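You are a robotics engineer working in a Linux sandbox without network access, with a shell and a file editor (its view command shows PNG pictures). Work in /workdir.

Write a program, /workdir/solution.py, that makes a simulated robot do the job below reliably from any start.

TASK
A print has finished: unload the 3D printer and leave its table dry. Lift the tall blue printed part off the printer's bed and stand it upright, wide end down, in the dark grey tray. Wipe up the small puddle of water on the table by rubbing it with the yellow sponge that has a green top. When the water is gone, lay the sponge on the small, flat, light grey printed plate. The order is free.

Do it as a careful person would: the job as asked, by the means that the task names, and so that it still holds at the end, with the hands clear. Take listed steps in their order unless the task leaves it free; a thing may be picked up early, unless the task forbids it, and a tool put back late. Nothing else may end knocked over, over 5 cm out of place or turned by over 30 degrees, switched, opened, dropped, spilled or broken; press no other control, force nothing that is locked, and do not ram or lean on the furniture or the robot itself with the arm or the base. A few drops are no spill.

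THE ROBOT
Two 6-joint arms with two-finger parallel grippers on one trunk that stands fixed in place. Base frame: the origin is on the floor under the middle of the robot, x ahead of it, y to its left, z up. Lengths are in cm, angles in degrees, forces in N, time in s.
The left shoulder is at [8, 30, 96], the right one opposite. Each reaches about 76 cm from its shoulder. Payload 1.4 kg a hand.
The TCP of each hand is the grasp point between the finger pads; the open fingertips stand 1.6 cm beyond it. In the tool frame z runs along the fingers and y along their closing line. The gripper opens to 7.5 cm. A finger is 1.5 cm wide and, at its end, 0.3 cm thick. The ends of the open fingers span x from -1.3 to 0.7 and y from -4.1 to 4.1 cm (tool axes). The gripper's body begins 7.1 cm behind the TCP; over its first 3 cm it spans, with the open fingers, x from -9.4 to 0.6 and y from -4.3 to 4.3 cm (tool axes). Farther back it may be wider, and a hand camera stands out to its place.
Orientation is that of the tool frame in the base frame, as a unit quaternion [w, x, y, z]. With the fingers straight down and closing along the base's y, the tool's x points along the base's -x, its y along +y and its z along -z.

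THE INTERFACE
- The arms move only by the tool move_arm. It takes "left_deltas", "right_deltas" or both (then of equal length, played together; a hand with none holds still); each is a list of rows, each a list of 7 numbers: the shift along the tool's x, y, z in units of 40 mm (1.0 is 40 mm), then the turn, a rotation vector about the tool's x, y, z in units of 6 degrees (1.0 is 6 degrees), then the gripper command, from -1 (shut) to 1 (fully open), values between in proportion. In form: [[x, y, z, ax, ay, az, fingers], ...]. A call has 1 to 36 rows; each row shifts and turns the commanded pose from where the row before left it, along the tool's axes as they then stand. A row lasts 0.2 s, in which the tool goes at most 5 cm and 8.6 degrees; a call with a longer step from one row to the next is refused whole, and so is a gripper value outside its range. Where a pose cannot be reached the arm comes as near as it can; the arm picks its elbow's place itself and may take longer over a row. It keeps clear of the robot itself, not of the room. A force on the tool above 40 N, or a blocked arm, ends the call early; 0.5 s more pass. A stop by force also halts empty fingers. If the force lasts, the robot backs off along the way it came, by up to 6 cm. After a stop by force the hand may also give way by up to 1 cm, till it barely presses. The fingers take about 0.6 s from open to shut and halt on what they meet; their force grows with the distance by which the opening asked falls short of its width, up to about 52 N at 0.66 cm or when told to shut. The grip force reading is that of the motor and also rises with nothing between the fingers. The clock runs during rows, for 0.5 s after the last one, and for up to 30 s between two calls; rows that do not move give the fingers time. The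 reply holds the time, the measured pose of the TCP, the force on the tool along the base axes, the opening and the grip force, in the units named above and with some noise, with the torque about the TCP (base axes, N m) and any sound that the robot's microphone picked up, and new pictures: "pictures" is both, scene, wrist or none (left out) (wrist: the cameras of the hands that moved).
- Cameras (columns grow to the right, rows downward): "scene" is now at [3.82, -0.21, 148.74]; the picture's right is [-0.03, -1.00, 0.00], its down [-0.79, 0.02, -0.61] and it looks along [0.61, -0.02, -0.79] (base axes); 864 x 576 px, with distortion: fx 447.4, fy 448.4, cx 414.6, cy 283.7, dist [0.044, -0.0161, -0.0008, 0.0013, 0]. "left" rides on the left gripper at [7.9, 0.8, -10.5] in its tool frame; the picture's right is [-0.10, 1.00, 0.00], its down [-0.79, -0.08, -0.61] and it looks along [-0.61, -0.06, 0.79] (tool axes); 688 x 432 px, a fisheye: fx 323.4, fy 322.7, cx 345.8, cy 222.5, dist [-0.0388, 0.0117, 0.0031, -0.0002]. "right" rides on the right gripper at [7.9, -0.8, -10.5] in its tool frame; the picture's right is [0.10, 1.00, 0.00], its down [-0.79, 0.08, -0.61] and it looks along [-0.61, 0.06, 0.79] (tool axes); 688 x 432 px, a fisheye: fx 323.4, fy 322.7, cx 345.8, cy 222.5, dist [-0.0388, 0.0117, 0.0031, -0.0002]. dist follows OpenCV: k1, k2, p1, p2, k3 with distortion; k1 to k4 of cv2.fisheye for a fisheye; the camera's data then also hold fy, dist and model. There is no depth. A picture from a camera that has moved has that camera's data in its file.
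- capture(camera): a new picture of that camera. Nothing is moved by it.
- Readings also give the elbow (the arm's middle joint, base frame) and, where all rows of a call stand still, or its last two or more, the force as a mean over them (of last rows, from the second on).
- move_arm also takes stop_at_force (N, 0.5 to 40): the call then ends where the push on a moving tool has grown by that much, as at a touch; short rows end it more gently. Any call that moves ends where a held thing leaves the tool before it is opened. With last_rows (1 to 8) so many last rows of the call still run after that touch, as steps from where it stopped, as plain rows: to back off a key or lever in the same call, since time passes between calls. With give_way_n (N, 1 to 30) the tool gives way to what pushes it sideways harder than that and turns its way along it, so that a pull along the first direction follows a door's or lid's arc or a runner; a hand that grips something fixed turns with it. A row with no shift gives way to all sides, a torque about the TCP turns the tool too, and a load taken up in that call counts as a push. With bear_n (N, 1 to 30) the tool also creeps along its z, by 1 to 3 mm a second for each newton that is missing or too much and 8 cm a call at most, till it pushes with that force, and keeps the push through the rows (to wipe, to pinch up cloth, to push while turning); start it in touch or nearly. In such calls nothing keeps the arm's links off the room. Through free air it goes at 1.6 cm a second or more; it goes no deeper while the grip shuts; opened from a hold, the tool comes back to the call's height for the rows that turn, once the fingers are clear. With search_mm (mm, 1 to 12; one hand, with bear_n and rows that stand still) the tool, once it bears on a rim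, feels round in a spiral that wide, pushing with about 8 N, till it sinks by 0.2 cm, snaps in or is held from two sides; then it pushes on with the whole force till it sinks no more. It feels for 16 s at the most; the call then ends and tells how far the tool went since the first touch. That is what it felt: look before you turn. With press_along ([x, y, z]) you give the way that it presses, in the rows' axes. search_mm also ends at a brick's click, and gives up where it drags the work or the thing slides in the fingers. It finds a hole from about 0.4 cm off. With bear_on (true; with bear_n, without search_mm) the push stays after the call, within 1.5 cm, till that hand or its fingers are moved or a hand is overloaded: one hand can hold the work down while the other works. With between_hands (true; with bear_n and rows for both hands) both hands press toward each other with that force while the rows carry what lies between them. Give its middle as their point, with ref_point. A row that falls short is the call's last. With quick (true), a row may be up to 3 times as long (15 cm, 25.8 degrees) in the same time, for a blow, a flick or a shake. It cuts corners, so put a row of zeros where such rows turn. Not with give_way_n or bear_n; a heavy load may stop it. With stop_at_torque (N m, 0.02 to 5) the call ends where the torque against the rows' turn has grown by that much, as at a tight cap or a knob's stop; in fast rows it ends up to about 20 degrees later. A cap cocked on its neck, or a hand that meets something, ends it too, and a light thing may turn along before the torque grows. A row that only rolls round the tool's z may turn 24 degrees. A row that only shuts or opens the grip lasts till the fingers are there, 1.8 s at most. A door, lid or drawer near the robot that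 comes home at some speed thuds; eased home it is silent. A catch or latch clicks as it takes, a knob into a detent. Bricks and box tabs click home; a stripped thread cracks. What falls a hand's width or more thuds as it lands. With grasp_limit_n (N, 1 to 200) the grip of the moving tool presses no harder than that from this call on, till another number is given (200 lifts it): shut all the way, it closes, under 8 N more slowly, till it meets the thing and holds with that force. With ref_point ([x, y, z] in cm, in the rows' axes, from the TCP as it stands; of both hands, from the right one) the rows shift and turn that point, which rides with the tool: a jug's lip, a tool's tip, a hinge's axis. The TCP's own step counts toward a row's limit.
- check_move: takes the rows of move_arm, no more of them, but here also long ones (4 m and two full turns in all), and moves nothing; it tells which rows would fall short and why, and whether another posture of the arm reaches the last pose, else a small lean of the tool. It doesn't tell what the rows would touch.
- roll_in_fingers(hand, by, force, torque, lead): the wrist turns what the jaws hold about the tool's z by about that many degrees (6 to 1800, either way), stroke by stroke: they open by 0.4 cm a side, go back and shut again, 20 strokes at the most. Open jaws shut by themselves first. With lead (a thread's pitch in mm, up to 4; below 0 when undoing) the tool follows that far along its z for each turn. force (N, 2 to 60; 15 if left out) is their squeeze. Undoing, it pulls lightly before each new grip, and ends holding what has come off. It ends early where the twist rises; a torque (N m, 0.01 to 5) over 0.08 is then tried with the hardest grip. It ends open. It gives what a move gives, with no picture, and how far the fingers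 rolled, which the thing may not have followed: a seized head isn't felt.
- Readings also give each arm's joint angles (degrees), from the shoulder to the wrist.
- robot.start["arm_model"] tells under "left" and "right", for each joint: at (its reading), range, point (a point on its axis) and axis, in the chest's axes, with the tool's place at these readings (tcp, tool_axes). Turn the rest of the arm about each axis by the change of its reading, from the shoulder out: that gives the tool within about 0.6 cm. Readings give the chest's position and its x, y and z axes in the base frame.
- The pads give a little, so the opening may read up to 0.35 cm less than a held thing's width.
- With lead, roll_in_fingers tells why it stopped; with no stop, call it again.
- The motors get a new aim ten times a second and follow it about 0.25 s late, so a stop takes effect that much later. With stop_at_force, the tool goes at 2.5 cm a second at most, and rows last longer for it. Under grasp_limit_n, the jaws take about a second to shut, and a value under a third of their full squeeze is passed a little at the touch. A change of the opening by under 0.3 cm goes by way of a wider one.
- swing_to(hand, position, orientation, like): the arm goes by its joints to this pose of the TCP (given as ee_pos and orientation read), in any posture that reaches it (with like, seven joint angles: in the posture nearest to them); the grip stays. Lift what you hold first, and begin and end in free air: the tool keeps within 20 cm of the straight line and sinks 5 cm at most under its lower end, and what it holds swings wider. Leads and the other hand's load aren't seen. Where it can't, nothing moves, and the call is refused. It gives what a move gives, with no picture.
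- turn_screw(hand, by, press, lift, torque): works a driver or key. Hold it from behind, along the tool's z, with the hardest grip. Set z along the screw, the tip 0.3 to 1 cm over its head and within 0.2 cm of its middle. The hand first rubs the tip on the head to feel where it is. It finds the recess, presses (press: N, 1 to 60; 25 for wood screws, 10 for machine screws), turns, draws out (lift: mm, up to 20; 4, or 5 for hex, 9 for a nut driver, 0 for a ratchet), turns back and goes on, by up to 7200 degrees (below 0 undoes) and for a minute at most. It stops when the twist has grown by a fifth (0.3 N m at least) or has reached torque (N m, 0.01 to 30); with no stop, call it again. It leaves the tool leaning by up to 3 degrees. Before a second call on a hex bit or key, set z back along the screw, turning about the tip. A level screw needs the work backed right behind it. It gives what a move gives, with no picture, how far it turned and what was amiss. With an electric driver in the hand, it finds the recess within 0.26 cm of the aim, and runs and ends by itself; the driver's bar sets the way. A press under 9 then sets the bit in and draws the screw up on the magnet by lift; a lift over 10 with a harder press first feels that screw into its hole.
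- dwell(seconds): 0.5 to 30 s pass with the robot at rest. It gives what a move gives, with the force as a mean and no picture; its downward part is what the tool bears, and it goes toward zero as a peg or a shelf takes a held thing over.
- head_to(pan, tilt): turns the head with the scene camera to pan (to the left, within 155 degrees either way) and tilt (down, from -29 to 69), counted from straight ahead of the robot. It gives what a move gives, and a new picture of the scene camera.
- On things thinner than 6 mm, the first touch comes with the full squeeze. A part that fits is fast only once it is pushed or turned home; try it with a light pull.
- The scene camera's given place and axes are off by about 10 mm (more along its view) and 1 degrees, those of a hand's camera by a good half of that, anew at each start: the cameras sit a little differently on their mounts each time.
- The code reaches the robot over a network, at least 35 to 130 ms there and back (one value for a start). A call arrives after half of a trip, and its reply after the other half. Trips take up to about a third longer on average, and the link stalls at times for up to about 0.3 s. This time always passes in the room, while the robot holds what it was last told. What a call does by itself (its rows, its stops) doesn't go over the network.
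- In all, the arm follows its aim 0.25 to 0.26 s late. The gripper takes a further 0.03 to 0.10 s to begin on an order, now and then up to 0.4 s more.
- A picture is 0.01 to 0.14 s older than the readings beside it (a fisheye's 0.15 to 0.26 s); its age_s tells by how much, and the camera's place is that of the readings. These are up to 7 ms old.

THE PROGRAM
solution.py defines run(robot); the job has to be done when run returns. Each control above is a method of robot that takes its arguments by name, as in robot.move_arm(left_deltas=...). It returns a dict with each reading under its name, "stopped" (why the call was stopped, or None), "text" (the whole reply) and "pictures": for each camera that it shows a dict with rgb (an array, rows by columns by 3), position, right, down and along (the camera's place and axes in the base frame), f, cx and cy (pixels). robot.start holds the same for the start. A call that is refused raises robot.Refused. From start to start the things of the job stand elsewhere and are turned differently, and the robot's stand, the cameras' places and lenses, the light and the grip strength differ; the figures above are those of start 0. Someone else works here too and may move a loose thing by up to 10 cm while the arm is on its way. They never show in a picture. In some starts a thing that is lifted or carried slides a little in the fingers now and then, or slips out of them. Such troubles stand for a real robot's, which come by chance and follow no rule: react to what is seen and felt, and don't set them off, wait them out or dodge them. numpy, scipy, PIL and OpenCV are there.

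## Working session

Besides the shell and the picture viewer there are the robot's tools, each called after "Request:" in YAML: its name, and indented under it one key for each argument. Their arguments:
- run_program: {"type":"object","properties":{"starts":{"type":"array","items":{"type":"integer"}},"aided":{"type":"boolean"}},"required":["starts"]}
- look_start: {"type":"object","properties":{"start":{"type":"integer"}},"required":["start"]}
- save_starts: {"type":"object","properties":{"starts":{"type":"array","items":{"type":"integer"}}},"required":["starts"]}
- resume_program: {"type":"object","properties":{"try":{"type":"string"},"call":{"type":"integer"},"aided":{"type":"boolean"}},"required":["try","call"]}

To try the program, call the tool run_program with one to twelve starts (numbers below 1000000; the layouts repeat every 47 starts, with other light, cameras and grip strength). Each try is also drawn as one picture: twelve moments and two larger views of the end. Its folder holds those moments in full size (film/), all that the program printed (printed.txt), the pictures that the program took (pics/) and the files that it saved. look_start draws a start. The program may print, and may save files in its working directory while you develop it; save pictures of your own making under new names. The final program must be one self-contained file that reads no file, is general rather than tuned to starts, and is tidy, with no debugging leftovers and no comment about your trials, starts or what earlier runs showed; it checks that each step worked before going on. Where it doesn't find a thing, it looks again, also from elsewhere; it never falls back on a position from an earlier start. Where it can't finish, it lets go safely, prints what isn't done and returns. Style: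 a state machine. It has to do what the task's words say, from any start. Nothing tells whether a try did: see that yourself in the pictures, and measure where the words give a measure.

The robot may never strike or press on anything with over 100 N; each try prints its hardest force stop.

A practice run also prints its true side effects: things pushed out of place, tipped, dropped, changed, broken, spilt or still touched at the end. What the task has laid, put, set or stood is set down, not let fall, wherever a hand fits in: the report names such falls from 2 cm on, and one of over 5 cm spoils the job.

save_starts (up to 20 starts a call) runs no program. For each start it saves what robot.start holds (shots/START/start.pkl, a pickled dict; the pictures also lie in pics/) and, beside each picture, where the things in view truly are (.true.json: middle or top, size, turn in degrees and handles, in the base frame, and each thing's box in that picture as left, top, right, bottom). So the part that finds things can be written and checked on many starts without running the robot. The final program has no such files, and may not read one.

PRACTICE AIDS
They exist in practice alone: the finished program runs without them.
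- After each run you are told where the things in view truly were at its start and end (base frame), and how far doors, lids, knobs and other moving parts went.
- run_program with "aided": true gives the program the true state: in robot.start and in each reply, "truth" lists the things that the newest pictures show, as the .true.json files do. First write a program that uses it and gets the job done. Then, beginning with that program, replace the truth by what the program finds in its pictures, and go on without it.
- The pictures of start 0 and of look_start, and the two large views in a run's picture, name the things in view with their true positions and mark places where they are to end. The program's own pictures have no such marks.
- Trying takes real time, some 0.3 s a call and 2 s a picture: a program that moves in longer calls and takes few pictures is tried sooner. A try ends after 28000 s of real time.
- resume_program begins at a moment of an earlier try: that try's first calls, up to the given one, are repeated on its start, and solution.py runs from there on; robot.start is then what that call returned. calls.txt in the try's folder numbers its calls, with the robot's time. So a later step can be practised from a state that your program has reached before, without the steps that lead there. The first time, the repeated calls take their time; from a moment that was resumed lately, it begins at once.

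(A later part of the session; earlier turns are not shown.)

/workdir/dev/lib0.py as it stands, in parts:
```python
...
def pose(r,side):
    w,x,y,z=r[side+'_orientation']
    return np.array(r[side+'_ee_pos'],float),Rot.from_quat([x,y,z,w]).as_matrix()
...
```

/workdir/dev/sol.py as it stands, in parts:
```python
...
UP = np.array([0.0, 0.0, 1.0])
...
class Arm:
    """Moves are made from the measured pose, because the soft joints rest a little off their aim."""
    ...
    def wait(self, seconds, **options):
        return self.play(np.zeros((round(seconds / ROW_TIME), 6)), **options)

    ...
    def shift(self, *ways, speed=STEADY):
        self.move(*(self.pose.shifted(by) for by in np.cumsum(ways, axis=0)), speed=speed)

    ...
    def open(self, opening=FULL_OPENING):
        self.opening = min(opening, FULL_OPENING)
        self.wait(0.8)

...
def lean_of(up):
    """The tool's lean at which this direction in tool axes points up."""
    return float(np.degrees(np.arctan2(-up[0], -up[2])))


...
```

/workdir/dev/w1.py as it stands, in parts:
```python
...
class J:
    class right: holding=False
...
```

Request:
run_program:
  starts: [433156,274681,10112,457096,857275,228092,256616,819013,487987,612083,233808,639271]

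```text
start 433156: the program ran to its end; ended at 268 s after 146 calls; force stops 0; side effects: sponge on the floor; sponge was dropped, not set down; picture: runs/042_start433156/film.png
truly, at the start (base frame, cm): blue printed part middle [81.0, 23.9, 105.8], turned -90.0 degrees; finished parts tray middle [63.4, 1.9, 91.4], turned -63.0 degrees; sponge middle [39.9, -32.0, 91.6]; grey printed plate middle [45.4, -10.1, 90.7], turned -113.0 degrees; hex key middle [65.0, 34.0, 90.2], turned -78.0 degrees; pliers middle [47.2, 59.9, 90.8], turned -90.0 degrees
truly, at the end (base frame, cm): blue printed part middle [65.5, -0.9, 97.3], turned -138.0 degrees; finished parts tray middle [63.2, 2.1, 91.4], turned -63.0 degrees; sponge middle [22.0, -85.0, 1.6]; grey printed plate middle [45.5, -10.1, 90.7], turned -113.0 degrees; pliers middle [47.2, 59.9, 90.8], turned -90.0 degrees
truly, parts that move: print bed slides from 0 (shut) to 170 (open) mm: 170 at the start, 170 to 170 on the way, 170 at the end; head cable chain slides from 0 (shut) to 55 (open) mm: 0 at the start, 0 to 0 on the way, 0 at the end; print key slides from 0 (shut) to 3 (open) mm: -0 at the start, -0 to -0 on the way, -0 at the end; heat key slides from 0 (shut) to 3 (open) mm: -0 at the start, -0 to -0 on the way, -0 at the end; bed key slides from 0 (shut) to 3 (open) mm: -0 at the start, -0 to -0 on the way, -0 at the end; printer gantry slides from 0 (shut) to 168 (open) mm: 0 at the start, 0 to 0.2 on the way, 0.2 at the end; printer power switch turns from -14 (shut) to 14 (open) degrees: 14 at the start, 14 to 14 on the way, 14 at the end; stop key slides from 0 (shut) to 3 (open) mm: -0 at the start, -0 to -0 on the way, -0 at the end
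Not done: the sponge does not lie on the plate.

start 274681: the program ran to its end; ended at 162 s after 103 calls; force stops 0; side effects: none; picture: runs/042_start274681/film.png
truly, at the start (base frame, cm): blue printed part middle [76.0, 23.9, 105.8], turned -90.0 degrees; finished parts tray middle [60.4, 7.4, 91.4], turned 97.0 degrees; sponge middle [50.4, -39.8, 91.6]; grey printed plate middle [40.7, -9.6, 90.7], turned -43.0 degrees; hex key middle [60.0, 34.0, 90.2], turned -78.0 degrees; pliers middle [42.2, 59.9, 90.8], turned -90.0 degrees; printed test cube middle [63.5, 51.0, 91.0], turned 21.0 degrees; scrap tub middle [63.0, -37.0, 93.5], turned -90.0 degrees; bed cleaner spray trigger middle [60.5, -66.7, 108.0], turned to -0.0 degrees (shut 0.0, open 20.0); bed cleaner spray middle [62.0, -64.0, 101.2], turned 60.0 degrees; printed gear middle [60.0, 60.0, 90.8], turned -90.0 degrees
truly, at the end (base frame, cm): blue printed part middle [60.7, 7.6, 97.3], turned -102.0 degrees; finished parts tray middle [60.4, 7.4, 91.4], turned 97.0 degrees; sponge middle [41.2, -9.2, 93.0]; grey printed plate middle [40.7, -9.6, 90.7], turned -43.0 degrees; pliers middle [42.2, 59.9, 90.8], turned -90.0 degrees; printed gear middle [60.0, 60.0, 90.8], turned -90.0 degrees; bed cleaner spray trigger middle [60.5, -66.7, 108.0], turned to -0.0 degrees (shut 0.0, open 20.0); bed cleaner spray middle [62.0, -64.0, 101.2], turned 60.0 degrees; printed test cube middle [63.5, 51.0, 91.0], turned 21.0 degrees; failed print middle [59.1, 77.2, 91.3], turned -16.0 degrees
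truly, parts that move: bed cleaner spray trigger turns from 0 (shut) to 20 (open) degrees: -0 at the start, -0 to -0 on the way, -0 at the end; print bed slides from 0 (shut) to 170 (open) mm: 170 at the start, 170 to 170 on the way, 170 at the end; head cable chain slides from 0 (shut) to 55 (open) mm: 0 at the start, 0 to 0 on the way, 0 at the end; printer gantry slides from 0 (shut) to 168 (open) mm: 0 at the start, 0 to 0.1 on the way, 0.1 at the end; print key slides from 0 (shut) to 3 (open) mm: -0 at the start, -0 to -0 on the way, -0 at the end; heat key slides from 0 (shut) to 3 (open) mm: -0 at the start, -0 to -0 on the way, -0 at the end; bed cable chain slides from 0 (shut) to 85 (open) mm: 85 at the start, 85 to 85 on the way, 85 at the end; bed key slides from 0 (shut) to 3 (open) mm: -0 at the start, -0 to -0 on the way, -0 at the end
The job is done.

start 10112: the program ran to its end; ended at 159 s after 107 calls; force stops 0; side effects: none; picture: runs/042_start10112/film.png
truly, at the start (base frame, cm): blue printed part middle [76.0, 23.9, 105.8], turned -90.0 degrees; finished parts tray middle [58.4, 7.3, 91.4], turned 76.0 degrees; sponge middle [48.6, -37.0, 91.6]; grey printed plate middle [35.8, -19.0, 90.7], turned 37.0 degrees; hex key middle [60.0, 34.0, 90.2], turned -78.0 degrees; pliers middle [42.2, 59.9, 90.8], turned -90.0 degrees; scrap tub middle [63.0, -37.0, 93.5], turned -90.0 degrees; printed test cube middle [63.5, 51.0, 91.0], turned 21.0 degrees; bed cleaner spray trigger middle [60.5, -66.7, 108.0], turned to -0.0 degrees (shut 0.0, open 20.0); bed cleaner spray middle [62.0, -64.0, 101.2], turned 60.0 degrees; printed gear middle [60.0, 60.0, 90.8], turned -90.0 degrees
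truly, at the end (base frame, cm): blue printed part middle [58.9, 7.5, 97.3], turned -114.0 degrees; finished parts tray middle [58.4, 7.3, 91.4], turned 76.0 degrees; sponge middle [36.5, -18.2, 93.0]; grey printed plate middle [35.9, -19.0, 90.7], turned 37.0 degrees; pliers middle [42.2, 59.9, 90.8], turned -90.0 degrees; bed cleaner spray trigger middle [60.5, -66.7, 108.0], turned to -0.0 degrees (shut 0.0, open 20.0); bed cleaner spray middle [62.0, -64.0, 101.2], turned 60.0 degrees; printed gear middle [60.0, 60.0, 90.8], turned -90.0 degrees
truly, parts that move: bed cleaner spray trigger turns from 0 (shut) to 20 (open) degrees: -0 at the start, -0 to -0 on the way, -0 at the end; print bed slides from 0 (shut) to 170 (open) mm: 170 at the start, 170 to 170 on the way, 170 at the end; head cable chain slides from 0 (shut) to 55 (open) mm: 0 at the start, 0 to 0 on the way, 0 at the end; print key slides from 0 (shut) to 3 (open) mm: -0 at the start, -0 to -0 on the way, -0 at the end; heat key slides from 0 (shut) to 3 (open) mm: -0 at the start, -0 to -0 on the way, -0 at the end; printer gantry slides from 0 (shut) to 168 (open) mm: 0 at the start, 0 to 0.1 on the way, 0.1 at the end; bed key slides from 0 (shut) to 3 (open) mm: -0 at the start, -0 to -0 on the way, -0 at the end; printer power switch turns from -14 (shut) to 14 (open) degrees: 14 at the start, 14 to 14 on the way, 14 at the end
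The job is done.

start 457096: the program ran to its end; ended at 172 s after 107 calls; force stops 0; side effects: none; picture: runs/042_start457096/film.png
truly, at the start (base frame, cm): blue printed part middle [76.0, 33.9, 105.8], turned -90.0 degrees; finished parts tray middle [58.3, 18.0, 91.4], turned -117.0 degrees; sponge middle [40.2, -20.3, 91.6]; grey printed plate middle [35.2, 14.3, 90.7], turned -44.0 degrees; hex key middle [60.0, 44.0, 90.2], turned -78.0 degrees; bed cleaner spray trigger middle [60.5, -56.7, 108.0], turned to -0.0 degrees (shut 0.0, open 20.0); bed cleaner spray middle [62.0, -54.0, 101.2], turned 60.0 degrees; pliers middle [42.2, 69.9, 90.8], turned -90.0 degrees; heat key middle [70.4, 9.3, 103.0], slid to -0.0 (shut 0.0, open 0.3)
truly, at the end (base frame, cm): blue printed part middle [58.7, 18.1, 97.3], turned -117.0 degrees; finished parts tray middle [58.3, 18.0, 91.4], turned -117.0 degrees; sponge middle [35.0, 14.4, 93.0]; grey printed plate middle [35.2, 14.4, 90.7], turned -44.0 degrees; pliers middle [42.2, 69.9, 90.8], turned -90.0 degrees; bed cleaner spray trigger middle [60.5, -56.7, 108.0], turned to -0.0 degrees (shut 0.0, open 20.0); bed cleaner spray middle [62.0, -54.0, 101.2], turned 60.0 degrees; hex key middle [60.0, 44.0, 90.2], turned -78.0 degrees; printed gear middle [60.0, 70.0, 90.8], turned -90.0 degrees; printed test cube middle [63.5, 61.0, 91.0], turned 21.0 degrees
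truly, parts that move: bed cleaner spray trigger turns from 0 (shut) to 20 (open) degrees: -0 at the start, -0 to -0 on the way, -0 at the end; heat key slides from 0 (shut) to 3 (open) mm: -0 at the start, -0 to -0 on the way, -0 at the end; bed key slides from 0 (shut) to 3 (open) mm: -0 at the start, -0 to -0 on the way, -0 at the end; print key slides from 0 (shut) to 3 (open) mm: -0 at the start, -0 to -0 on the way, -0 at the end; printer power switch turns from -14 (shut) to 14 (open) degrees: 14 at the start, 14 to 14 on the way, 14 at the end; print bed slides from 0 (shut) to 170 (open) mm: 170 at the start, 170 to 170 on the way, 170 at the end; head cable chain slides from 0 (shut) to 55 (open) mm: 0 at the start, 0 to 0 on the way, 0 at the end; printer gantry slides from 0 (shut) to 168 (open) mm: 0 at the start, 0 to 0.1 on the way, 0.1 at the end
The job is done.

start 857275: the program ran to its end; ended at 200 s after 124 calls; force stops 0; side effects: none; picture: runs/042_start857275/film.png
truly, at the start (base frame, cm): blue printed part middle [81.0, 28.9, 105.8], turned -90.0 degrees; finished parts tray middle [62.7, 3.3, 91.4], turned -94.0 degrees; sponge middle [47.1, -34.4, 91.6]; grey printed plate middle [46.4, 5.6, 90.7], turned -116.0 degrees; hex key middle [65.0, 39.0, 90.2], turned -78.0 degrees; scrap tub middle [68.0, -32.0, 93.5], turned -90.0 degrees; pliers middle [47.2, 64.9, 90.8], turned -90.0 degrees
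truly, at the end (base frame, cm): blue printed part middle [63.4, 5.2, 97.3], turned -108.0 degrees; finished parts tray middle [62.7, 3.3, 91.4], turned -94.0 degrees; sponge middle [47.0, 6.1, 93.0]; grey printed plate middle [46.6, 5.7, 90.7], turned -116.0 degrees; pliers middle [47.2, 64.9, 90.8], turned -90.0 degrees
truly, parts that move: bed cleaner spray trigger turns from 0 (shut) to 20 (open) degrees: -0 at the start, -0 to -0 on the way, -0 at the end; head cable chain slides from 0 (shut) to 55 (open) mm: 0 at the start, 0 to 0 on the way, 0 at the end; print bed slides from 0 (shut) to 170 (open) mm: 170 at the start, 170 to 170 on the way, 170 at the end; printer gantry slides from 0 (shut) to 168 (open) mm: 0 at the start, 0 to 0.1 on the way, 0.1 at the end; print key slides from 0 (shut) to 3 (open) mm: -0 at the start, -0 to -0 on the way, -0 at the end; heat key slides from 0 (shut) to 3 (open) mm: -0 at the start, -0 to -0 on the way, -0 at the end; bed cable chain slides from 0 (shut) to 85 (open) mm: 85 at the start, 85 to 85 on the way, 85 at the end; bed key slides from 0 (shut) to 3 (open) mm: -0 at the start, -0 to -0 on the way, -0 at the end
The job is done.

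start 228092: the program ran to its end; ended at 185 s after 113 calls; force stops 0; side effects: none; picture: runs/042_start228092/film.png
truly, at the start (base frame, cm): blue printed part middle [81.0, 28.9, 105.8], turned -90.0 degrees; finished parts tray middle [62.5, 18.6, 91.4], turned 62.0 degrees; sponge middle [47.6, -24.7, 91.6]; grey printed plate middle [40.7, -4.8, 90.7], turned 125.0 degrees; hex key middle [65.0, 39.0, 90.2], turned -78.0 degrees; scrap tub middle [68.0, -32.0, 93.5], turned -90.0 degrees; pliers middle [47.2, 64.9, 90.8], turned -90.0 degrees
truly, at the end (base frame, cm): blue printed part middle [62.8, 18.4, 97.3], turned -115.0 degrees; finished parts tray middle [62.5, 18.6, 91.4], turned 62.0 degrees; sponge middle [40.3, -3.5, 93.0]; grey printed plate middle [40.7, -4.8, 90.7], turned 125.0 degrees; pliers middle [47.2, 64.9, 90.8], turned -90.0 degrees; bed cleaner spray trigger middle [65.5, -61.7, 108.0], turned to -0.0 degrees (shut 0.0, open 20.0)
truly, parts that move: bed cleaner spray trigger turns from 0 (shut) to 20 (open) degrees: -0 at the start, -0 to -0 on the way, -0 at the end; print bed slides from 0 (shut) to 170 (open) mm: 170 at the start, 170 to 170 on the way, 170 at the end; head cable chain slides from 0 (shut) to 55 (open) mm: 0 at the start, 0 to 0 on the way, 0 at the end; print key slides from 0 (shut) to 3 (open) mm: -0 at the start, -0 to -0 on the way, -0 at the end; heat key slides from 0 (shut) to 3 (open) mm: -0 at the start, -0 to -0 on the way, -0 at the end; bed key slides from 0 (shut) to 3 (open) mm: -0 at the start, -0 to -0 on the way, -0 at the end; printer power switch turns from -14 (shut) to 14 (open) degrees: 14 at the start, 14 to 14 on the way, 14 at the end; printer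 gantry slides from 0 (shut) to 168 (open) mm: 0 at the start, 0 to 0.1 on the way, 0.1 at the end
The job is done.

start 256616: the program ran to its end; ended at 190 s after 116 calls; force stops 0; side effects: none; picture: runs/042_start256616/film.png
truly, at the start (base frame, cm): blue printed part middle [81.0, 28.9, 105.8], turned -90.0 degrees; finished parts tray middle [61.7, 21.0, 91.4], turned 21.0 degrees; sponge middle [45.9, -40.6, 91.6]; grey printed plate middle [42.4, 11.3, 90.7], turned -84.0 degrees; hex key middle [65.0, 39.0, 90.2], turned -78.0 degrees; scrap tub middle [68.0, -32.0, 93.5], turned -90.0 degrees; pliers middle [47.2, 64.9, 90.8], turned -90.0 degrees
truly, at the end (base frame, cm): blue printed part middle [61.8, 21.3, 97.3], turned -130.0 degrees; finished parts tray middle [61.7, 21.0, 91.4], turned 21.0 degrees; sponge middle [41.6, 10.8, 93.0]; grey printed plate middle [42.5, 11.4, 90.7], turned -84.0 degrees; pliers middle [47.2, 64.9, 90.8], turned -90.0 degrees; bed cleaner spray trigger middle [65.5, -61.7, 108.0], turned to -0.0 degrees (shut 0.0, open 20.0)
truly, parts that move: bed cleaner spray trigger turns from 0 (shut) to 20 (open) degrees: -0 at the start, -0 to -0 on the way, -0 at the end; print bed slides from 0 (shut) to 170 (open) mm: 170 at the start, 170 to 170 on the way, 170 at the end; head cable chain slides from 0 (shut) to 55 (open) mm: 0 at the start, 0 to 0 on the way, 0 at the end; print key slides from 0 (shut) to 3 (open) mm: -0 at the start, -0 to -0 on the way, -0 at the end; heat key slides from 0 (shut) to 3 (open) mm: -0 at the start, -0 to -0 on the way, -0 at the end; bed key slides from 0 (shut) to 3 (open) mm: -0 at the start, -0 to -0 on the way, -0 at the end; printer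 power switch turns from -14 (shut) to 14 (open) degrees: 14 at the start, 14 to 14 on the way, 14 at the end; printer gantry slides from 0 (shut) to 168 (open) mm: 0 at the start, 0 to 0.1 on the way, 0.1 at the end
The job is done.

start 819013: the program ran to its end; ended at 180 s after 114 calls; force stops 0; side effects: none; picture: runs/042_start819013/film.png
truly, at the start (base frame, cm): blue printed part middle [81.0, 28.9, 105.8], turned -90.0 degrees; finished parts tray middle [65.7, 9.6, 91.4], turned -86.0 degrees; sponge middle [54.7, -36.2, 91.6]; grey printed plate middle [44.6, -5.0, 90.7], turned -47.0 degrees; hex key middle [65.0, 39.0, 90.2], turned -78.0 degrees; scrap tub middle [68.0, -32.0, 93.5], turned -90.0 degrees; pliers middle [47.2, 64.9, 90.8], turned -90.0 degrees
truly, at the end (base frame, cm): blue printed part middle [65.3, 9.1, 97.3], turned -111.0 degrees; finished parts tray middle [65.7, 9.6, 91.4], turned -86.0 degrees; sponge middle [44.8, -5.0, 93.0]; grey printed plate middle [44.6, -5.0, 90.7], turned -47.0 degrees; pliers middle [47.2, 64.9, 90.8], turned -90.0 degrees
truly, parts that move: bed cleaner spray trigger turns from 0 (shut) to 20 (open) degrees: -0 at the start, -0 to -0 on the way, -0 at the end; print bed slides from 0 (shut) to 170 (open) mm: 170 at the start, 170 to 170 on the way, 170 at the end; head cable chain slides from 0 (shut) to 55 (open) mm: 0 at the start, 0 to 0 on the way, 0 at the end; print key slides from 0 (shut) to 3 (open) mm: -0 at the start, -0 to -0 on the way, -0 at the end; heat key slides from 0 (shut) to 3 (open) mm: -0 at the start, -0 to -0 on the way, -0 at the end; bed key slides from 0 (shut) to 3 (open) mm: -0 at the start, -0 to -0 on the way, -0 at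 the end; printer power switch turns from -14 (shut) to 14 (open) degrees: 14 at the start, 14 to 14 on the way, 14 at the end; printer gantry slides from 0 (shut) to 168 (open) mm: 0 at the start, 0 to 0.1 on the way, 0.1 at the end
The job is done.

start 487987: the program ran to its end; ended at 173 s after 112 calls; force stops 0; side effects: none; picture: runs/042_start487987/film.png
truly, at the start (base frame, cm): blue printed part middle [76.0, 43.9, 105.8], turned -90.0 degrees; finished parts tray middle [57.4, 23.3, 91.4], turned 170.0 degrees; sponge middle [43.3, -18.1, 91.6]; grey printed plate middle [38.3, 8.4, 90.7], turned 19.0 degrees; bed cleaner spray trigger middle [60.5, -46.7, 108.0], turned to -0.0 degrees (shut 0.0, open 20.0); bed cleaner spray middle [62.0, -44.0, 101.2], turned 60.0 degrees; hex key middle [60.0, 54.0, 90.2], turned -78.0 degrees; heat key middle [70.4, 19.3, 103.0], slid to -0.0 (shut 0.0, open 0.3); print key middle [70.4, 19.3, 106.1], slid to -0.0 (shut 0.0, open 0.3); bed key middle [70.4, 19.3, 99.9], slid to -0.0 (shut 0.0, open 0.3); printer power switch middle [70.2, 19.3, 96.7], turned to 14.0 degrees (shut -14.0, open 14.0); feed key middle [70.4, 15.7, 103.0], slid to -0.0 (shut 0.0, open 0.3); stop key middle [70.4, 15.7, 106.1], slid to -0.0 (shut 0.0, open 0.3); home key middle [70.4, 15.7, 99.9], slid to -0.0 (shut 0.0, open 0.3)
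truly, at the end (base frame, cm): blue printed part middle [54.6, 23.6, 97.3], turned -119.0 degrees; finished parts tray middle [57.4, 23.3, 91.4], turned 170.0 degrees; sponge middle [37.7, 8.1, 93.0]; grey printed plate middle [38.4, 8.5, 90.7], turned 19.0 degrees; pliers middle [42.2, 79.9, 90.8], turned -90.0 degrees; bed cleaner spray trigger middle [60.5, -46.7, 108.0], turned to -0.0 degrees (shut 0.0, open 20.0); hex key middle [60.0, 54.0, 90.2], turned -78.0 degrees; bed cleaner spray middle [62.0, -44.0, 101.2], turned 60.0 degrees
truly, parts that move: bed cleaner spray trigger turns from 0 (shut) to 20 (open) degrees: -0 at the start, -0 to -0 on the way, -0 at the end; heat key slides from 0 (shut) to 3 (open) mm: -0 at the start, -0 to -0 on the way, -0 at the end; print key slides from 0 (shut) to 3 (open) mm: -0 at the start, -0 to -0 on the way, -0 at the end; bed key slides from 0 (shut) to 3 (open) mm: -0 at the start, -0 to -0 on the way, -0 at the end; printer power switch turns from -14 (shut) to 14 (open) degrees: 14 at the start, 14 to 14 on the way, 14 at the end; feed key slides from 0 (shut) to 3 (open) mm: -0 at the start, -0 to -0 on the way, -0 at the end; stop key slides from 0 (shut) to 3 (open) mm: -0 at the start, -0 to -0 on the way, -0 at the end; home key slides from 0 (shut) to 3 (open) mm: -0 at the start, -0 to -0 on the way, -0 at the end
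The job is done.

start 612083: the program ran to its end; ended at 171 s after 103 calls; force stops 0; side effects: none; picture: runs/042_start612083/film.png
truly, at the start (base frame, cm): blue printed part middle [76.0, 33.9, 105.8], turned -90.0 degrees; finished parts tray middle [57.6, 20.9, 91.4], turned 133.0 degrees; sponge middle [36.5, -21.7, 91.6]; grey printed plate middle [36.8, 16.3, 90.7], turned 99.0 degrees; hex key middle [60.0, 44.0, 90.2], turned -78.0 degrees; bed cleaner spray trigger middle [60.5, -56.7, 108.0], turned to -0.0 degrees (shut 0.0, open 20.0); bed cleaner spray middle [62.0, -54.0, 101.2], turned 60.0 degrees; pliers middle [42.2, 69.9, 90.8], turned -90.0 degrees; scrap tub middle [63.0, -27.0, 93.5], turned -90.0 degrees; heat key middle [70.4, 9.3, 103.0], slid to -0.0 (shut 0.0, open 0.3)
truly, at the end (base frame, cm): blue printed part middle [57.4, 22.1, 97.3], turned -130.0 degrees; finished parts tray middle [57.6, 20.9, 91.4], turned 132.0 degrees; sponge middle [36.8, 16.2, 93.0]; grey printed plate middle [36.9, 16.4, 90.7], turned 99.0 degrees; pliers middle [42.2, 69.9, 90.8], turned -90.0 degrees; bed cleaner spray trigger middle [60.5, -56.7, 108.0], turned to -0.0 degrees (shut 0.0, open 20.0); bed cleaner spray middle [62.0, -54.0, 101.2], turned 60.0 degrees; hex key middle [60.0, 44.0, 90.2], turned -78.0 degrees; printed gear middle [60.0, 70.0, 90.8], turned -90.0 degrees; printed test cube middle [63.5, 61.0, 91.0], turned 21.0 degrees
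truly, parts that move: bed cleaner spray trigger turns from 0 (shut) to 20 (open) degrees: -0 at the start, -0 to -0 on the way, -0 at the end; heat key slides from 0 (shut) to 3 (open) mm: -0 at the start, -0 to -0 on the way, -0 at the end; print key slides from 0 (shut) to 3 (open) mm: -0 at the start, -0 to -0 on the way, -0 at the end; bed key slides from 0 (shut) to 3 (open) mm: -0 at the start, -0 to -0 on the way, -0 at the end; printer power switch turns from -14 (shut) to 14 (open) degrees: 14 at the start, 14 to 14 on the way, 14 at the end; print bed slides from 0 (shut) to 170 (open) mm: 170 at the start, 170 to 170 on the way, 170 at the end; head cable chain slides from 0 (shut) to 55 (open) mm: 0 at the start, 0 to 0 on the way, 0 at the end; printer gantry slides from 0 (shut) to 168 (open) mm: 0 at the start, 0 to 0.1 on the way, 0.1 at the end
The job is done.

start 233808: the program ran to its end; ended at 168 s after 107 calls; force stops 0; side effects: none; picture: runs/042_start233808/film.png
truly, at the start (base frame, cm): blue printed part middle [76.0, 28.9, 105.8], turned -90.0 degrees; finished parts tray middle [56.5, 3.0, 91.4], turned -119.0 degrees; sponge middle [45.8, -39.7, 91.6]; grey printed plate middle [39.1, 10.4, 90.7], turned 95.0 degrees; hex key middle [60.0, 39.0, 90.2], turned -78.0 degrees; pliers middle [42.2, 64.9, 90.8], turned -90.0 degrees; bed cleaner spray trigger middle [60.5, -61.7, 108.0], turned to -0.0 degrees (shut 0.0, open 20.0); bed cleaner spray middle [62.0, -59.0, 101.2], turned 60.0 degrees; scrap tub middle [63.0, -32.0, 93.5], turned -90.0 degrees; printed test cube middle [63.5, 56.0, 91.0], turned 21.0 degrees
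truly, at the end (base frame, cm): blue printed part middle [57.1, 2.8, 97.3], turned -128.0 degrees; finished parts tray middle [56.5, 3.0, 91.4], turned -119.0 degrees; sponge middle [39.6, 10.4, 93.0]; grey printed plate middle [39.1, 10.4, 90.7], turned 95.0 degrees; pliers middle [42.2, 64.9, 90.8], turned -90.0 degrees; bed cleaner spray trigger middle [60.5, -61.7, 108.0], turned to -0.0 degrees (shut 0.0, open 20.0); bed cleaner spray middle [62.0, -59.0, 101.2], turned 60.0 degrees; printed gear middle [60.0, 65.0, 90.8], turned -90.0 degrees; printed test cube middle [63.5, 56.0, 91.0], turned 21.0 degrees; hex key middle [60.0, 39.0, 90.2], turned -78.0 degrees
truly, parts that move: bed cleaner spray trigger turns from 0 (shut) to 20 (open) degrees: -0 at the start, -0 to -0 on the way, -0 at the end; print bed slides from 0 (shut) to 170 (open) mm: 170 at the start, 170 to 170 on the way, 170 at the end; head cable chain slides from 0 (shut) to 55 (open) mm: 0 at the start, 0 to 0 on the way, 0 at the end; print key slides from 0 (shut) to 3 (open) mm: -0 at the start, -0 to -0 on the way, -0 at the end; heat key slides from 0 (shut) to 3 (open) mm: -0 at the start, -0 to -0 on the way, -0 at the end; bed key slides from 0 (shut) to 3 (open) mm: -0 at the start, -0 to -0 on the way, -0 at the end; printer gantry slides from 0 (shut) to 168 (open) mm: 0 at the start, 0 to 0.1 on the way, 0.1 at the end; printer power switch turns from -14 (shut) to 14 (open) degrees: 14 at the start, 14 to 14 on the way, 14 at the end
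The job is done.

start 639271: the program ran to its end; ended at 186 s after 116 calls; force stops 0; side effects: none; picture: runs/042_start639271/film.png
truly, at the start (base frame, cm): blue printed part middle [81.0, 23.9, 105.8], turned -90.0 degrees; finished parts tray middle [63.5, -4.2, 91.4], turned -1.0 degrees; sponge middle [51.4, -30.9, 91.6]; grey printed plate middle [44.4, 0.2, 90.7], turned -12.0 degrees; hex key middle [65.0, 34.0, 90.2], turned -78.0 degrees; pliers middle [47.2, 59.9, 90.8], turned -90.0 degrees; scrap tub middle [68.0, -37.0, 93.5], turned -90.0 degrees; printed test cube middle [68.5, 51.0, 91.0], turned 21.0 degrees
truly, at the end (base frame, cm): blue printed part middle [63.6, -3.1, 97.3], turned -143.0 degrees; finished parts tray middle [63.5, -4.2, 91.4], turned -1.0 degrees; sponge middle [44.3, 1.0, 93.0]; grey printed plate middle [44.5, 0.2, 90.7], turned -12.0 degrees; pliers middle [47.2, 59.9, 90.8], turned -90.0 degrees; printed gear middle [65.0, 60.0, 90.8], turned -90.0 degrees
truly, parts that move: print bed slides from 0 (shut) to 170 (open) mm: 170 at the start, 170 to 170 on the way, 170 at the end; head cable chain slides from 0 (shut) to 55 (open) mm: 0 at the start, 0 to 0 on the way, 0 at the end; print key slides from 0 (shut) to 3 (open) mm: -0 at the start, -0 to -0 on the way, -0 at the end; heat key slides from 0 (shut) to 3 (open) mm: -0 at the start, -0 to -0 on the way, -0 at the end; bed key slides from 0 (shut) to 3 (open) mm: -0 at the start, -0 to -0 on the way, -0 at the end; bed cable chain slides from 0 (shut) to 85 (open) mm: 85 at the start, 85 to 85 on the way, 85 at the end; printer gantry slides from 0 (shut) to 168 (open) mm: 0 at the start, 0 to 0.1 on the way, 0.1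 at the end; printer power switch turns from -14 (shut) to 14 (open) degrees: 14 at the start, 14 to 14 on the way, 14 at the end
The job is done.
```

View /workdir/runs/042_start433156/film.png

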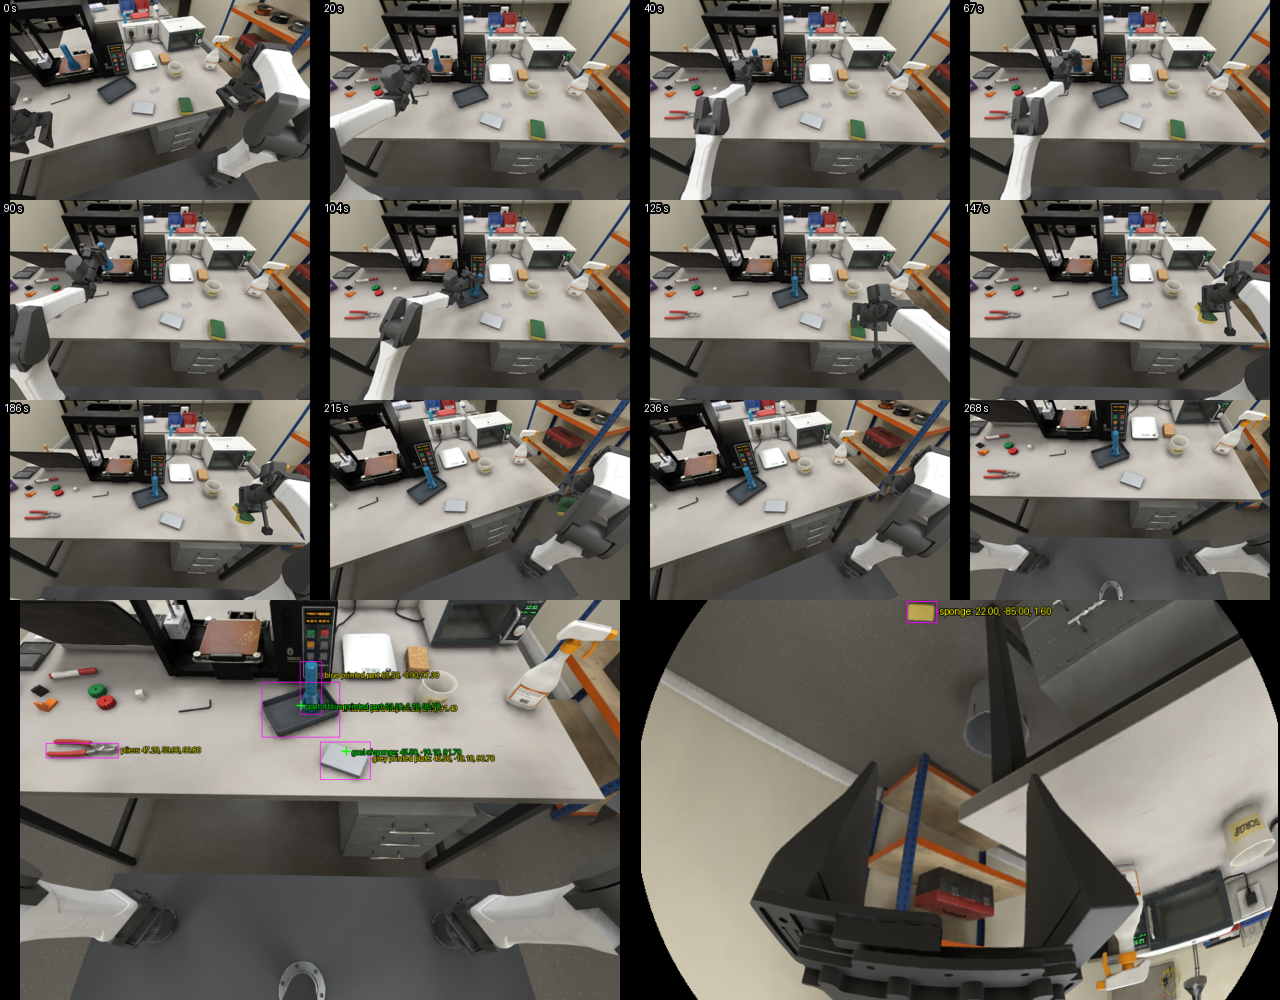

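```bash
cd /workdir/runs/042_start433156; ls pics/*.png | xargs -n1 basename | tr '\n' ' '; echo; cat printed.txt; sed -n 45,146p calls.txt | awk '{printf "%s:%s:%s ", $1,$2,substr($4,1,1)}'; cat /workdir/dev/mont.py
```

```text
000_left.png 000_right.png 000_scene.png 001_left.png 003_left.png 005_right.png 008_right.png 012_scene.png 016_left.png 018_left.png 021_left.png 024_left.png 028_left.png 045_left.png 050_left.png 054_left.png 059_left.png 060_scene.png 064_left.png 065_scene.png 083_scene.png 085_right.png 089_right.png 091_right.png 093_right.png 102_right.png 105_right.png 106_scene.png 128_right.png 129_scene.png 131_right.png 150_scene.png 151_scene.png 160_scene.png 161_scene.png 162_scene.png 163_scene.png 165_left.png 169_left.png 172_left.png 
Not done: the sponge does not lie on the plate.
45:88.0:m 46:88.8:m 47:90.0:h 48:92.2:m 49:96.0:m 50:96.8:m 51:98.0:h 52:99.3:m 53:100.7:m 54:101.5:m 55:102.3:m 56:103.1:m 57:103.9:m 58:104.8:m 59:105.6:m 60:106.4:m 61:108.0:m 62:109.6:m 63:111.8:m 64:115.0:m 65:117.4:m 66:118.5:h 67:121.8:m 68:122.6:m 69:125.1:m 70:125.9:m 71:126.7:m 72:127.8:m 73:128.7:m 74:129.9:m 75:130.7:m 76:131.9:m 77:132.9:m 78:133.9:m 79:135.3:m 80:140.2:m 81:141.6:m 82:142.4:m 83:143.7:m 84:145.1:m 85:145.9:m 86:147.2:h 87:149.7:m 88:151.2:m 89:152.6:m 90:153.4:m 91:154.2:m 92:155.0:m 93:155.8:m 94:156.7:m 95:157.5:m 96:158.3:m 97:159.1:m 98:166.9:m 99:174.7:m 100:177.3:m 101:178.8:m 102:179.8:m 103:181.6:m 104:183.8:m 105:184.6:m 106:185.8:h 107:189.7:m 108:190.5:m 109:192.7:m 110:193.5:m 111:194.9:m 112:195.7:m 113:196.5:m 114:197.3:m 115:198.2:m 116:199.0:m 117:199.8:m 118:200.6:m 119:201.4:m 120:203.2:m 121:204.9:m 122:206.3:m 123:207.3:m 124:211.5:m 125:212.6:h 126:214.7:h 127:217.0:m 128:223.1:m 129:225.7:m 130:228.3:m 131:229.7:m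 132:231.6:m 133:232.8:m 134:234.1:h 135:236.3:h 136:238.6:h 137:240.8:h 138:247.4:m 139:248.2:m 140:252.4:m 141:257.3:m 142:258.1:m 143:261.2:m 144:264.6:m 145:265.4:m 146:268.2:m import sys,pickle,cv2,numpy as np
run,cam=sys.argv[1],sys.argv[2];tags=sys.argv[3].split(',') if len(sys.argv)>3 and sys.argv[3]!='all' else None
sc=float(sys.argv[4]) if len(sys.argv)>4 else .75
import glob
LOG=pickle.load(open(glob.glob(f'/workdir/runs/{run}*')[0]+'/log.pkl','rb'))
ims=[]
for k,(tag,r) in enumerate(LOG):
    if cam in r.get('pictures',{}) and (tags is None or tag in tags):
        im=cv2.resize(r['pictures'][cam]['rgb'],None,fx=sc,fy=sc,interpolation=cv2.INTER_AREA)
        cv2.putText(im,f'{k} {tag}',(5,im.shape[0]-8),0,.5,(255,255,0));ims.append(im)
n=3
while len(ims)%n: ims.append(ims[0]*0)
cv2.imwrite('/workdir/dev/z.jpg',np.vstack([np.hstack(ims[i:i+n]) for i in range(0,len(ims),n)])[...,::-1])
```

```bash
cd /workdir/runs/042_start433156; python3 - <<'EOF'
import cv2,numpy as np,json,glob
fs=['102_right','105_right','128_right','131_right','129_scene','150_scene','151_scene','160_scene']
ims=[]
for f in fs:
    im=cv2.imread(f'pics/{f}.png');im=cv2.resize(im,(560,360));cv2.putText(im,f,(5,20),0,.7,(0,255,255),2);ims.append(im)
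ims.append(cv2.resize(cv2.imread(sorted(glob.glob('film/*'))[9]),(560,360)))
cv2.imwrite('/workdir/dev/z.jpg',np.vstack([np.hstack(ims[i:i+3]) for i in (0,3,6)]))
print(sorted(glob.glob('film/*')))
EOF
ls; cat /workdir/dev/harness.py | head -70
```

```text
['film/00_0s.png', 'film/01_20s.png', 'film/02_40s.png', 'film/03_67s.png', 'film/04_90s.png', 'film/05_104s.png', 'film/06_125s.png', 'film/07_147s.png', 'film/08_186s.png', 'film/09_215s.png', 'film/10_236s.png', 'film/11_268s.png']
calls.txt
film
film.png
pics
printed.txt
solution.py


# ======== development harness (not part of the final program)
import pickle as _pickle, time as _time, traceback as _tb, contextlib as _cl
np.set_printoptions(precision=2, suppress=True, linewidth=200)
_LOG = []
_STATE = ['']
_TRUTH = {}
_NAMES = {"blue part": 'blue printed part', "foot of the blue part": 'blue printed part', "tray": 'finished parts tray', "sponge": 'sponge', "plate": 'grey printed plate'}


class _Proxy:
    def __init__(s, robot):
        s._r = robot; s.start = robot.start; s.Refused = robot.Refused; s.n = 0
        _LOG.append(('start', robot.start))

    def __getattr__(s, name):
        f = getattr(s._r, name)

        def call(**kw):
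            r = f(**kw); s.n += 1
            for t in r.get('truth') or []:
                o = _TRUTH.get(t['name'])
                mine = {'blue printed part': ('FETCH_PART', 'LIFT_PART', 'SET_PART', 'PUT_DOWN'), 'sponge': ('GRASP_SPONGE', 'CHECK_WATER', 'WIPE', 'LAY_SPONGE')}.get(t['name'], ())
                if o and t['name'] in _NAMES.values() and 'centre' in t and np.linalg.norm(np.subtract(t['centre'], o['centre'])) > 1.5 and not (o['st'] in mine and (t['name'] != 'sponge' or o['st'] != 'GRASP_SPONGE' or o['centre'][2] > 94 or t['centre'][2] > 94)) and not (_STATE[0] in mine and t['centre'][2] > 94):
                    print(f"MOVED {t['name']} {o['centre']} -> {t['centre']} yaw {o.get('yaw')} -> {t.get('yaw')} at #{s.n}")
                _TRUTH[t['name']] = {**t, 'st': _STATE[0]}
            q = dict(r); q['pictures'] = {c: {**p, 'rgb': cv2.imencode('.png', np.ascontiguousarray(p['rgb']))[1]} for c, p in (r.get('pictures') or {}).items()}
            q['kw'] = kw; q['call'] = name
            _LOG.append((_STATE[0], q))
            side = 'left' if 'left_deltas' in kw else 'right' if 'right_deltas' in kw else None
            if side:
                w, x, y, z = r[side + '_orientation']; R = Rotation.from_quat([x, y, z, w]).as_matrix()
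                d = np.array(kw[side + '_deltas'])
                print(f"  #{s.n} t={r['time']} {side[0]} n={len(d)} d={np.linalg.norm(d[:, :3].sum(0)) * 4:.1f} at={np.array(r[side + '_ee_pos'])} hd={bearing(R[:, 1]) - 90:.0f} lean={lean_of(R[2]):.1f} w={r[side + '_width']} F={r[side + '_wrist_force']} {'PIC' if q['pictures'] else ''} {r['stopped'] or ''}" + (' | ' + ' '.join(l for l in r['text'].split('\n') if 'sound' in l.lower() or 'heard' in l.lower()) if 'sound' in r['text'].lower() or 'heard' in r['text'].lower() else ''))
            else:
                print(f"  #{s.n} t={r.get('time')} {name} {kw}")
            return r
        return call


def _wrap():
    g = globals()
    bf = g['best_fit']

    def best_fit_logged(view, shape, colour, guesses, *a, **k):
        p = bf(view, shape, colour, guesses, *a, **k)
        t = _TRUTH.get(_NAMES[shape.name])
        tt = f" truth {t['centre']} {t.get('yaw', '')} {t.get('tilt', '')}" if t else ''
        if p is None: print(f"    fit {shape.name} {'hand' if view.fisheye else 'head'}: NONE of {len(guesses)}{tt}")
        else:
            sc = agreement(view, shape, colour, p)
            print(f"    fit {shape.name} {'hand' if view.fisheye else 'head'}: mid {p.place([0, 0, shape.size[2] / 2])} yaw {p.yaw:.0f} tilt {rotvec(swing(UP, p.axes[:, 2]))[:2].round(1)} agr {sc[0]:.2f}/{sc[1]:.2f}{tt}")
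        _LOG[-1][1].setdefault('fits', []).append((shape.name, view.fisheye, None if p is None else (p.at, p.axes), (view.pose.at, view.pose.axes), np.packbits(view.clear), [(q.at, q.axes) for q in guesses]))
        return p
    g['best_fit'] = best_fit_logged
    td = Arm.touch_down

    def td_logged(self, z):
        print('    touch_down to', z.at)
        d = td(self, z); print(f'    touch {d:.2f} above expected, height_error {self.height_error:.2f}'); return d
    Arm.touch_down = td_logged
    lg = Arm.let_go

    def lg_logged(self):
        if _TRUTH and self.side == 'left':
            self.wait(0.2, pictures='wrist'); t = _TRUTH['blue printed part']
            print('    release', t['centre'], t.get('tilt'), 'hand', self.pose.at, 'hd', round(self.heading))
        lg(self)
    Arm.let_go = lg_logged
```

View /workdir/dev/z.jpg

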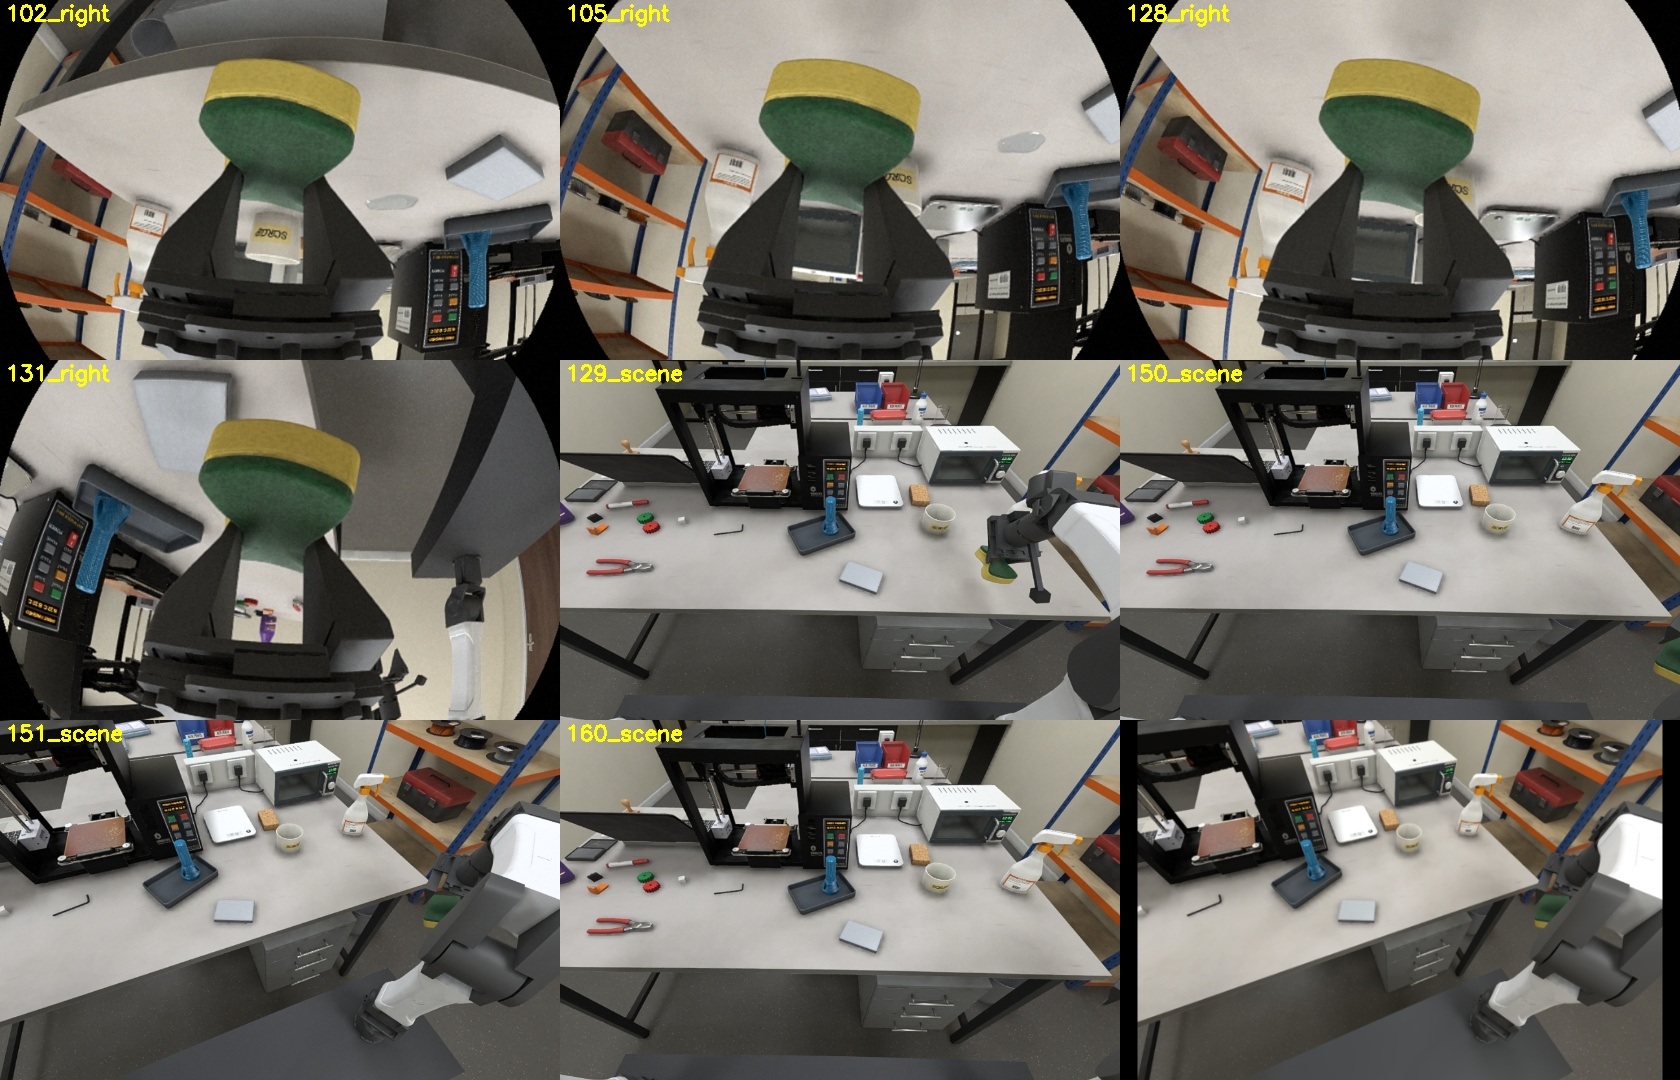

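```bash
cd /workdir/dev; cat > diag7.py <<'EOF'


def run(robot):
    np.set_printoptions(precision=2, suppress=True, linewidth=200)
    arm = Arm(robot, "right"); arm.opening = 0
    def show(tag):
        r = arm.wait(0.2, pictures="both")
        t = [t for t in r.get('truth') or [] if t['name'] == 'sponge']
        print(tag, 'at', arm.pose.at, 'hd', round(arm.heading), 'lean', round(lean_of(arm.pose.axes[2]), 1), 'w', arm.width, 'gf', r['right_gripper_force'], 'F', r['right_wrist_force'], r['right_joint angles'], [(x['centre'], x.get('yaw'), x.get('tilt')) for x in t])
    show('start')
    arm.open(arm.width + 1.0); show('open1')
    arm.open(); show('open2')
    for k in range(3):
        arm.shift(-7 / 3 * arm.pose.axes[:, 2]); show('back')
    arm.shift(4 * UP); show('up')
EOF
cat sol.py diag7.py > ../solution.py
```

```text
(no output)
```

Request:
resume_program:
  try: "042_start433156"
  call: 119
  aided: true

```text
start 433156: the program ran to its end; ended at 215 s after 13 calls; force stops 0; side effects: none; picture: runs/043_start433156/film.png
truly, at the start (base frame, cm): blue printed part middle [81.0, 23.9, 105.8], turned -90.0 degrees; finished parts tray middle [63.4, 1.9, 91.4], turned -63.0 degrees; sponge middle [39.9, -32.0, 91.6]; grey printed plate middle [45.4, -10.1, 90.7], turned -113.0 degrees; hex key middle [65.0, 34.0, 90.2], turned -78.0 degrees; pliers middle [47.2, 59.9, 90.8], turned -90.0 degrees
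truly, at the end (base frame, cm): blue printed part middle [65.5, -0.9, 97.3], turned -138.0 degrees; finished parts tray middle [63.2, 2.1, 91.4], turned -63.0 degrees; sponge middle [45.2, -14.9, 93.0]; grey printed plate middle [45.5, -10.1, 90.7], turned -113.0 degrees; pliers middle [47.2, 59.9, 90.8], turned -90.0 degrees; feed key middle [75.4, -4.3, 103.0], slid to -0.0 (shut 0.0, open 0.3); stop key middle [75.4, -4.3, 106.1], slid to -0.0 (shut 0.0, open 0.3); home key middle [75.4, -4.3, 99.9], slid to -0.0 (shut 0.0, open 0.3); heat key middle [75.4, -0.7, 103.0], slid to -0.0 (shut 0.0, open 0.3); print key middle [75.4, -0.7, 106.1], slid to -0.0 (shut 0.0, open 0.3); scrap tub middle [68.0, -37.0, 93.5], turned -90.0 degrees; bed key middle [75.4, -0.7, 99.9], slid to -0.0 (shut 0.0, open 0.3); printer power switch middle [75.2, -0.7, 96.7], turned to 14.0 degrees (shut -14.0, open 14.0); bench scale tare button middle [79.9, -25.5, 91.9], slid to -0.0 (shut 0.0, open 0.2)
truly, parts that move: print bed slides from 0 (shut) to 170 (open) mm: 170 at the start, 170 to 170 on the way, 170 at the end; head cable chain slides from 0 (shut) to 55 (open) mm: 0 at the start, 0 to 0 on the way, 0 at the end; print key slides from 0 (shut) to 3 (open) mm: -0 at the start, -0 to -0 on the way, -0 at the end; heat key slides from 0 (shut) to 3 (open) mm: -0 at the start, -0 to -0 on the way, -0 at the end; bed key slides from 0 (shut) to 3 (open) mm: -0 at the start, -0 to -0 on the way, -0 at the end; printer gantry slides from 0 (shut) to 168 (open) mm: 0 at the start, 0 to 0.2 on the way, 0.2 at the end; printer power switch turns from -14 (shut) to 14 (open) degrees: 14 at the start, 14 to 14 on the way, 14 at the end; stop key slides from 0 (shut) to 3 (open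) mm: -0 at the start, -0 to -0 on the way, -0 at the end
start at [ 44.92 -11.3   94.8 ] hd 62 lean 33.0 w 3.45 gf 8.1 F [-2.4, -0.1, 1.3] [21.1, 18.9, 0.0, 92.3, 42.3, 69.5, -35.7] [([45.6, -11.0, 93.1], None, None)]
open1 at [ 44.91 -11.25  94.82] hd 62 lean 33.2 w 4.53 gf 5.5 F [0.1, 1.6, 1.4] [21.1, 18.9, 0.0, 92.2, 42.4, 69.3, -35.7] [([45.6, -11.0, 93.1], None, None)]
open2 at [ 44.88 -11.21  94.79] hd 62 lean 33.2 w 7.5 gf 0.1 F [-0.8, -0.1, 0.4] [21.2, 18.9, 0.0, 92.2, 42.4, 69.3, -35.7] [([45.6, -10.9, 93.0], None, None)]
back at [ 43.87 -12.59  95.39] hd 61 lean 31.2 w 7.5 gf 0.0 F [0.5, 0.7, -3.0] [20.0, 17.5, 0.0, 92.0, 46.5, 69.2, -36.7] [([45.5, -11.3, 93.2], None, None)]
back at [ 43.39 -13.61  97.38] hd 61 lean 31.4 w 7.5 gf 0.1 F [-1.4, -0.1, -2.4] [18.7, 15.5, 0.0, 90.0, 50.9, 68.7, -37.9] [([44.6, -13.2, 94.3], None, None)]
back at [ 42.86 -14.67  99.49] hd 61 lean 31.5 w 7.5 gf 0.1 F [1.9, 0.8, -1.3] [17.4, 13.7, 0.0, 87.6, 55.4, 68.2, -39.2] [([45.2, -14.9, 93.0], None, None)]
up at [ 42.7  -14.78 104.25] hd 61 lean 32.3 w 7.5 gf 0.1 F [-4.0, -0.4, -3.2] [17.3, 13.7, 0.0, 76.9, 65.0, 68.1, -39.4] [([45.2, -14.9, 93.0], None, None)]
```

```bash
cd /workdir; cp dev/final_v3.py solution.py; cd runs/043_start433156; ls pics/*.png | xargs -n1 basename | tr '\n' ' '; python3 - <<'EOF'
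import cv2,numpy as np,glob
R=sorted(glob.glob('pics/*right.png'))[-7:];S=sorted(glob.glob('pics/*scene.png'))[-7:]
ims=[]
for r,s in zip(R,S):
    a=cv2.imread(r)[0:400,130:560];b=cv2.resize(cv2.imread(s)[240:400,420:592],(430,400),interpolation=cv2.INTER_CUBIC)
    im=cv2.resize(np.vstack([a,b]),(280,520),interpolation=cv2.INTER_AREA);cv2.putText(im,r[5:8],(5,20),0,.7,(0,255,255),2);ims.append(im)
cv2.imwrite('/workdir/dev/z.jpg',np.hstack(ims[:1]+ims[2:]))
EOF
```

```text
148_right.png 148_scene.png 150_right.png 150_scene.png 152_right.png 152_scene.png 154_right.png 154_scene.png 156_right.png 156_scene.png 158_right.png 158_scene.png 160_right.png 160_scene.png 
```

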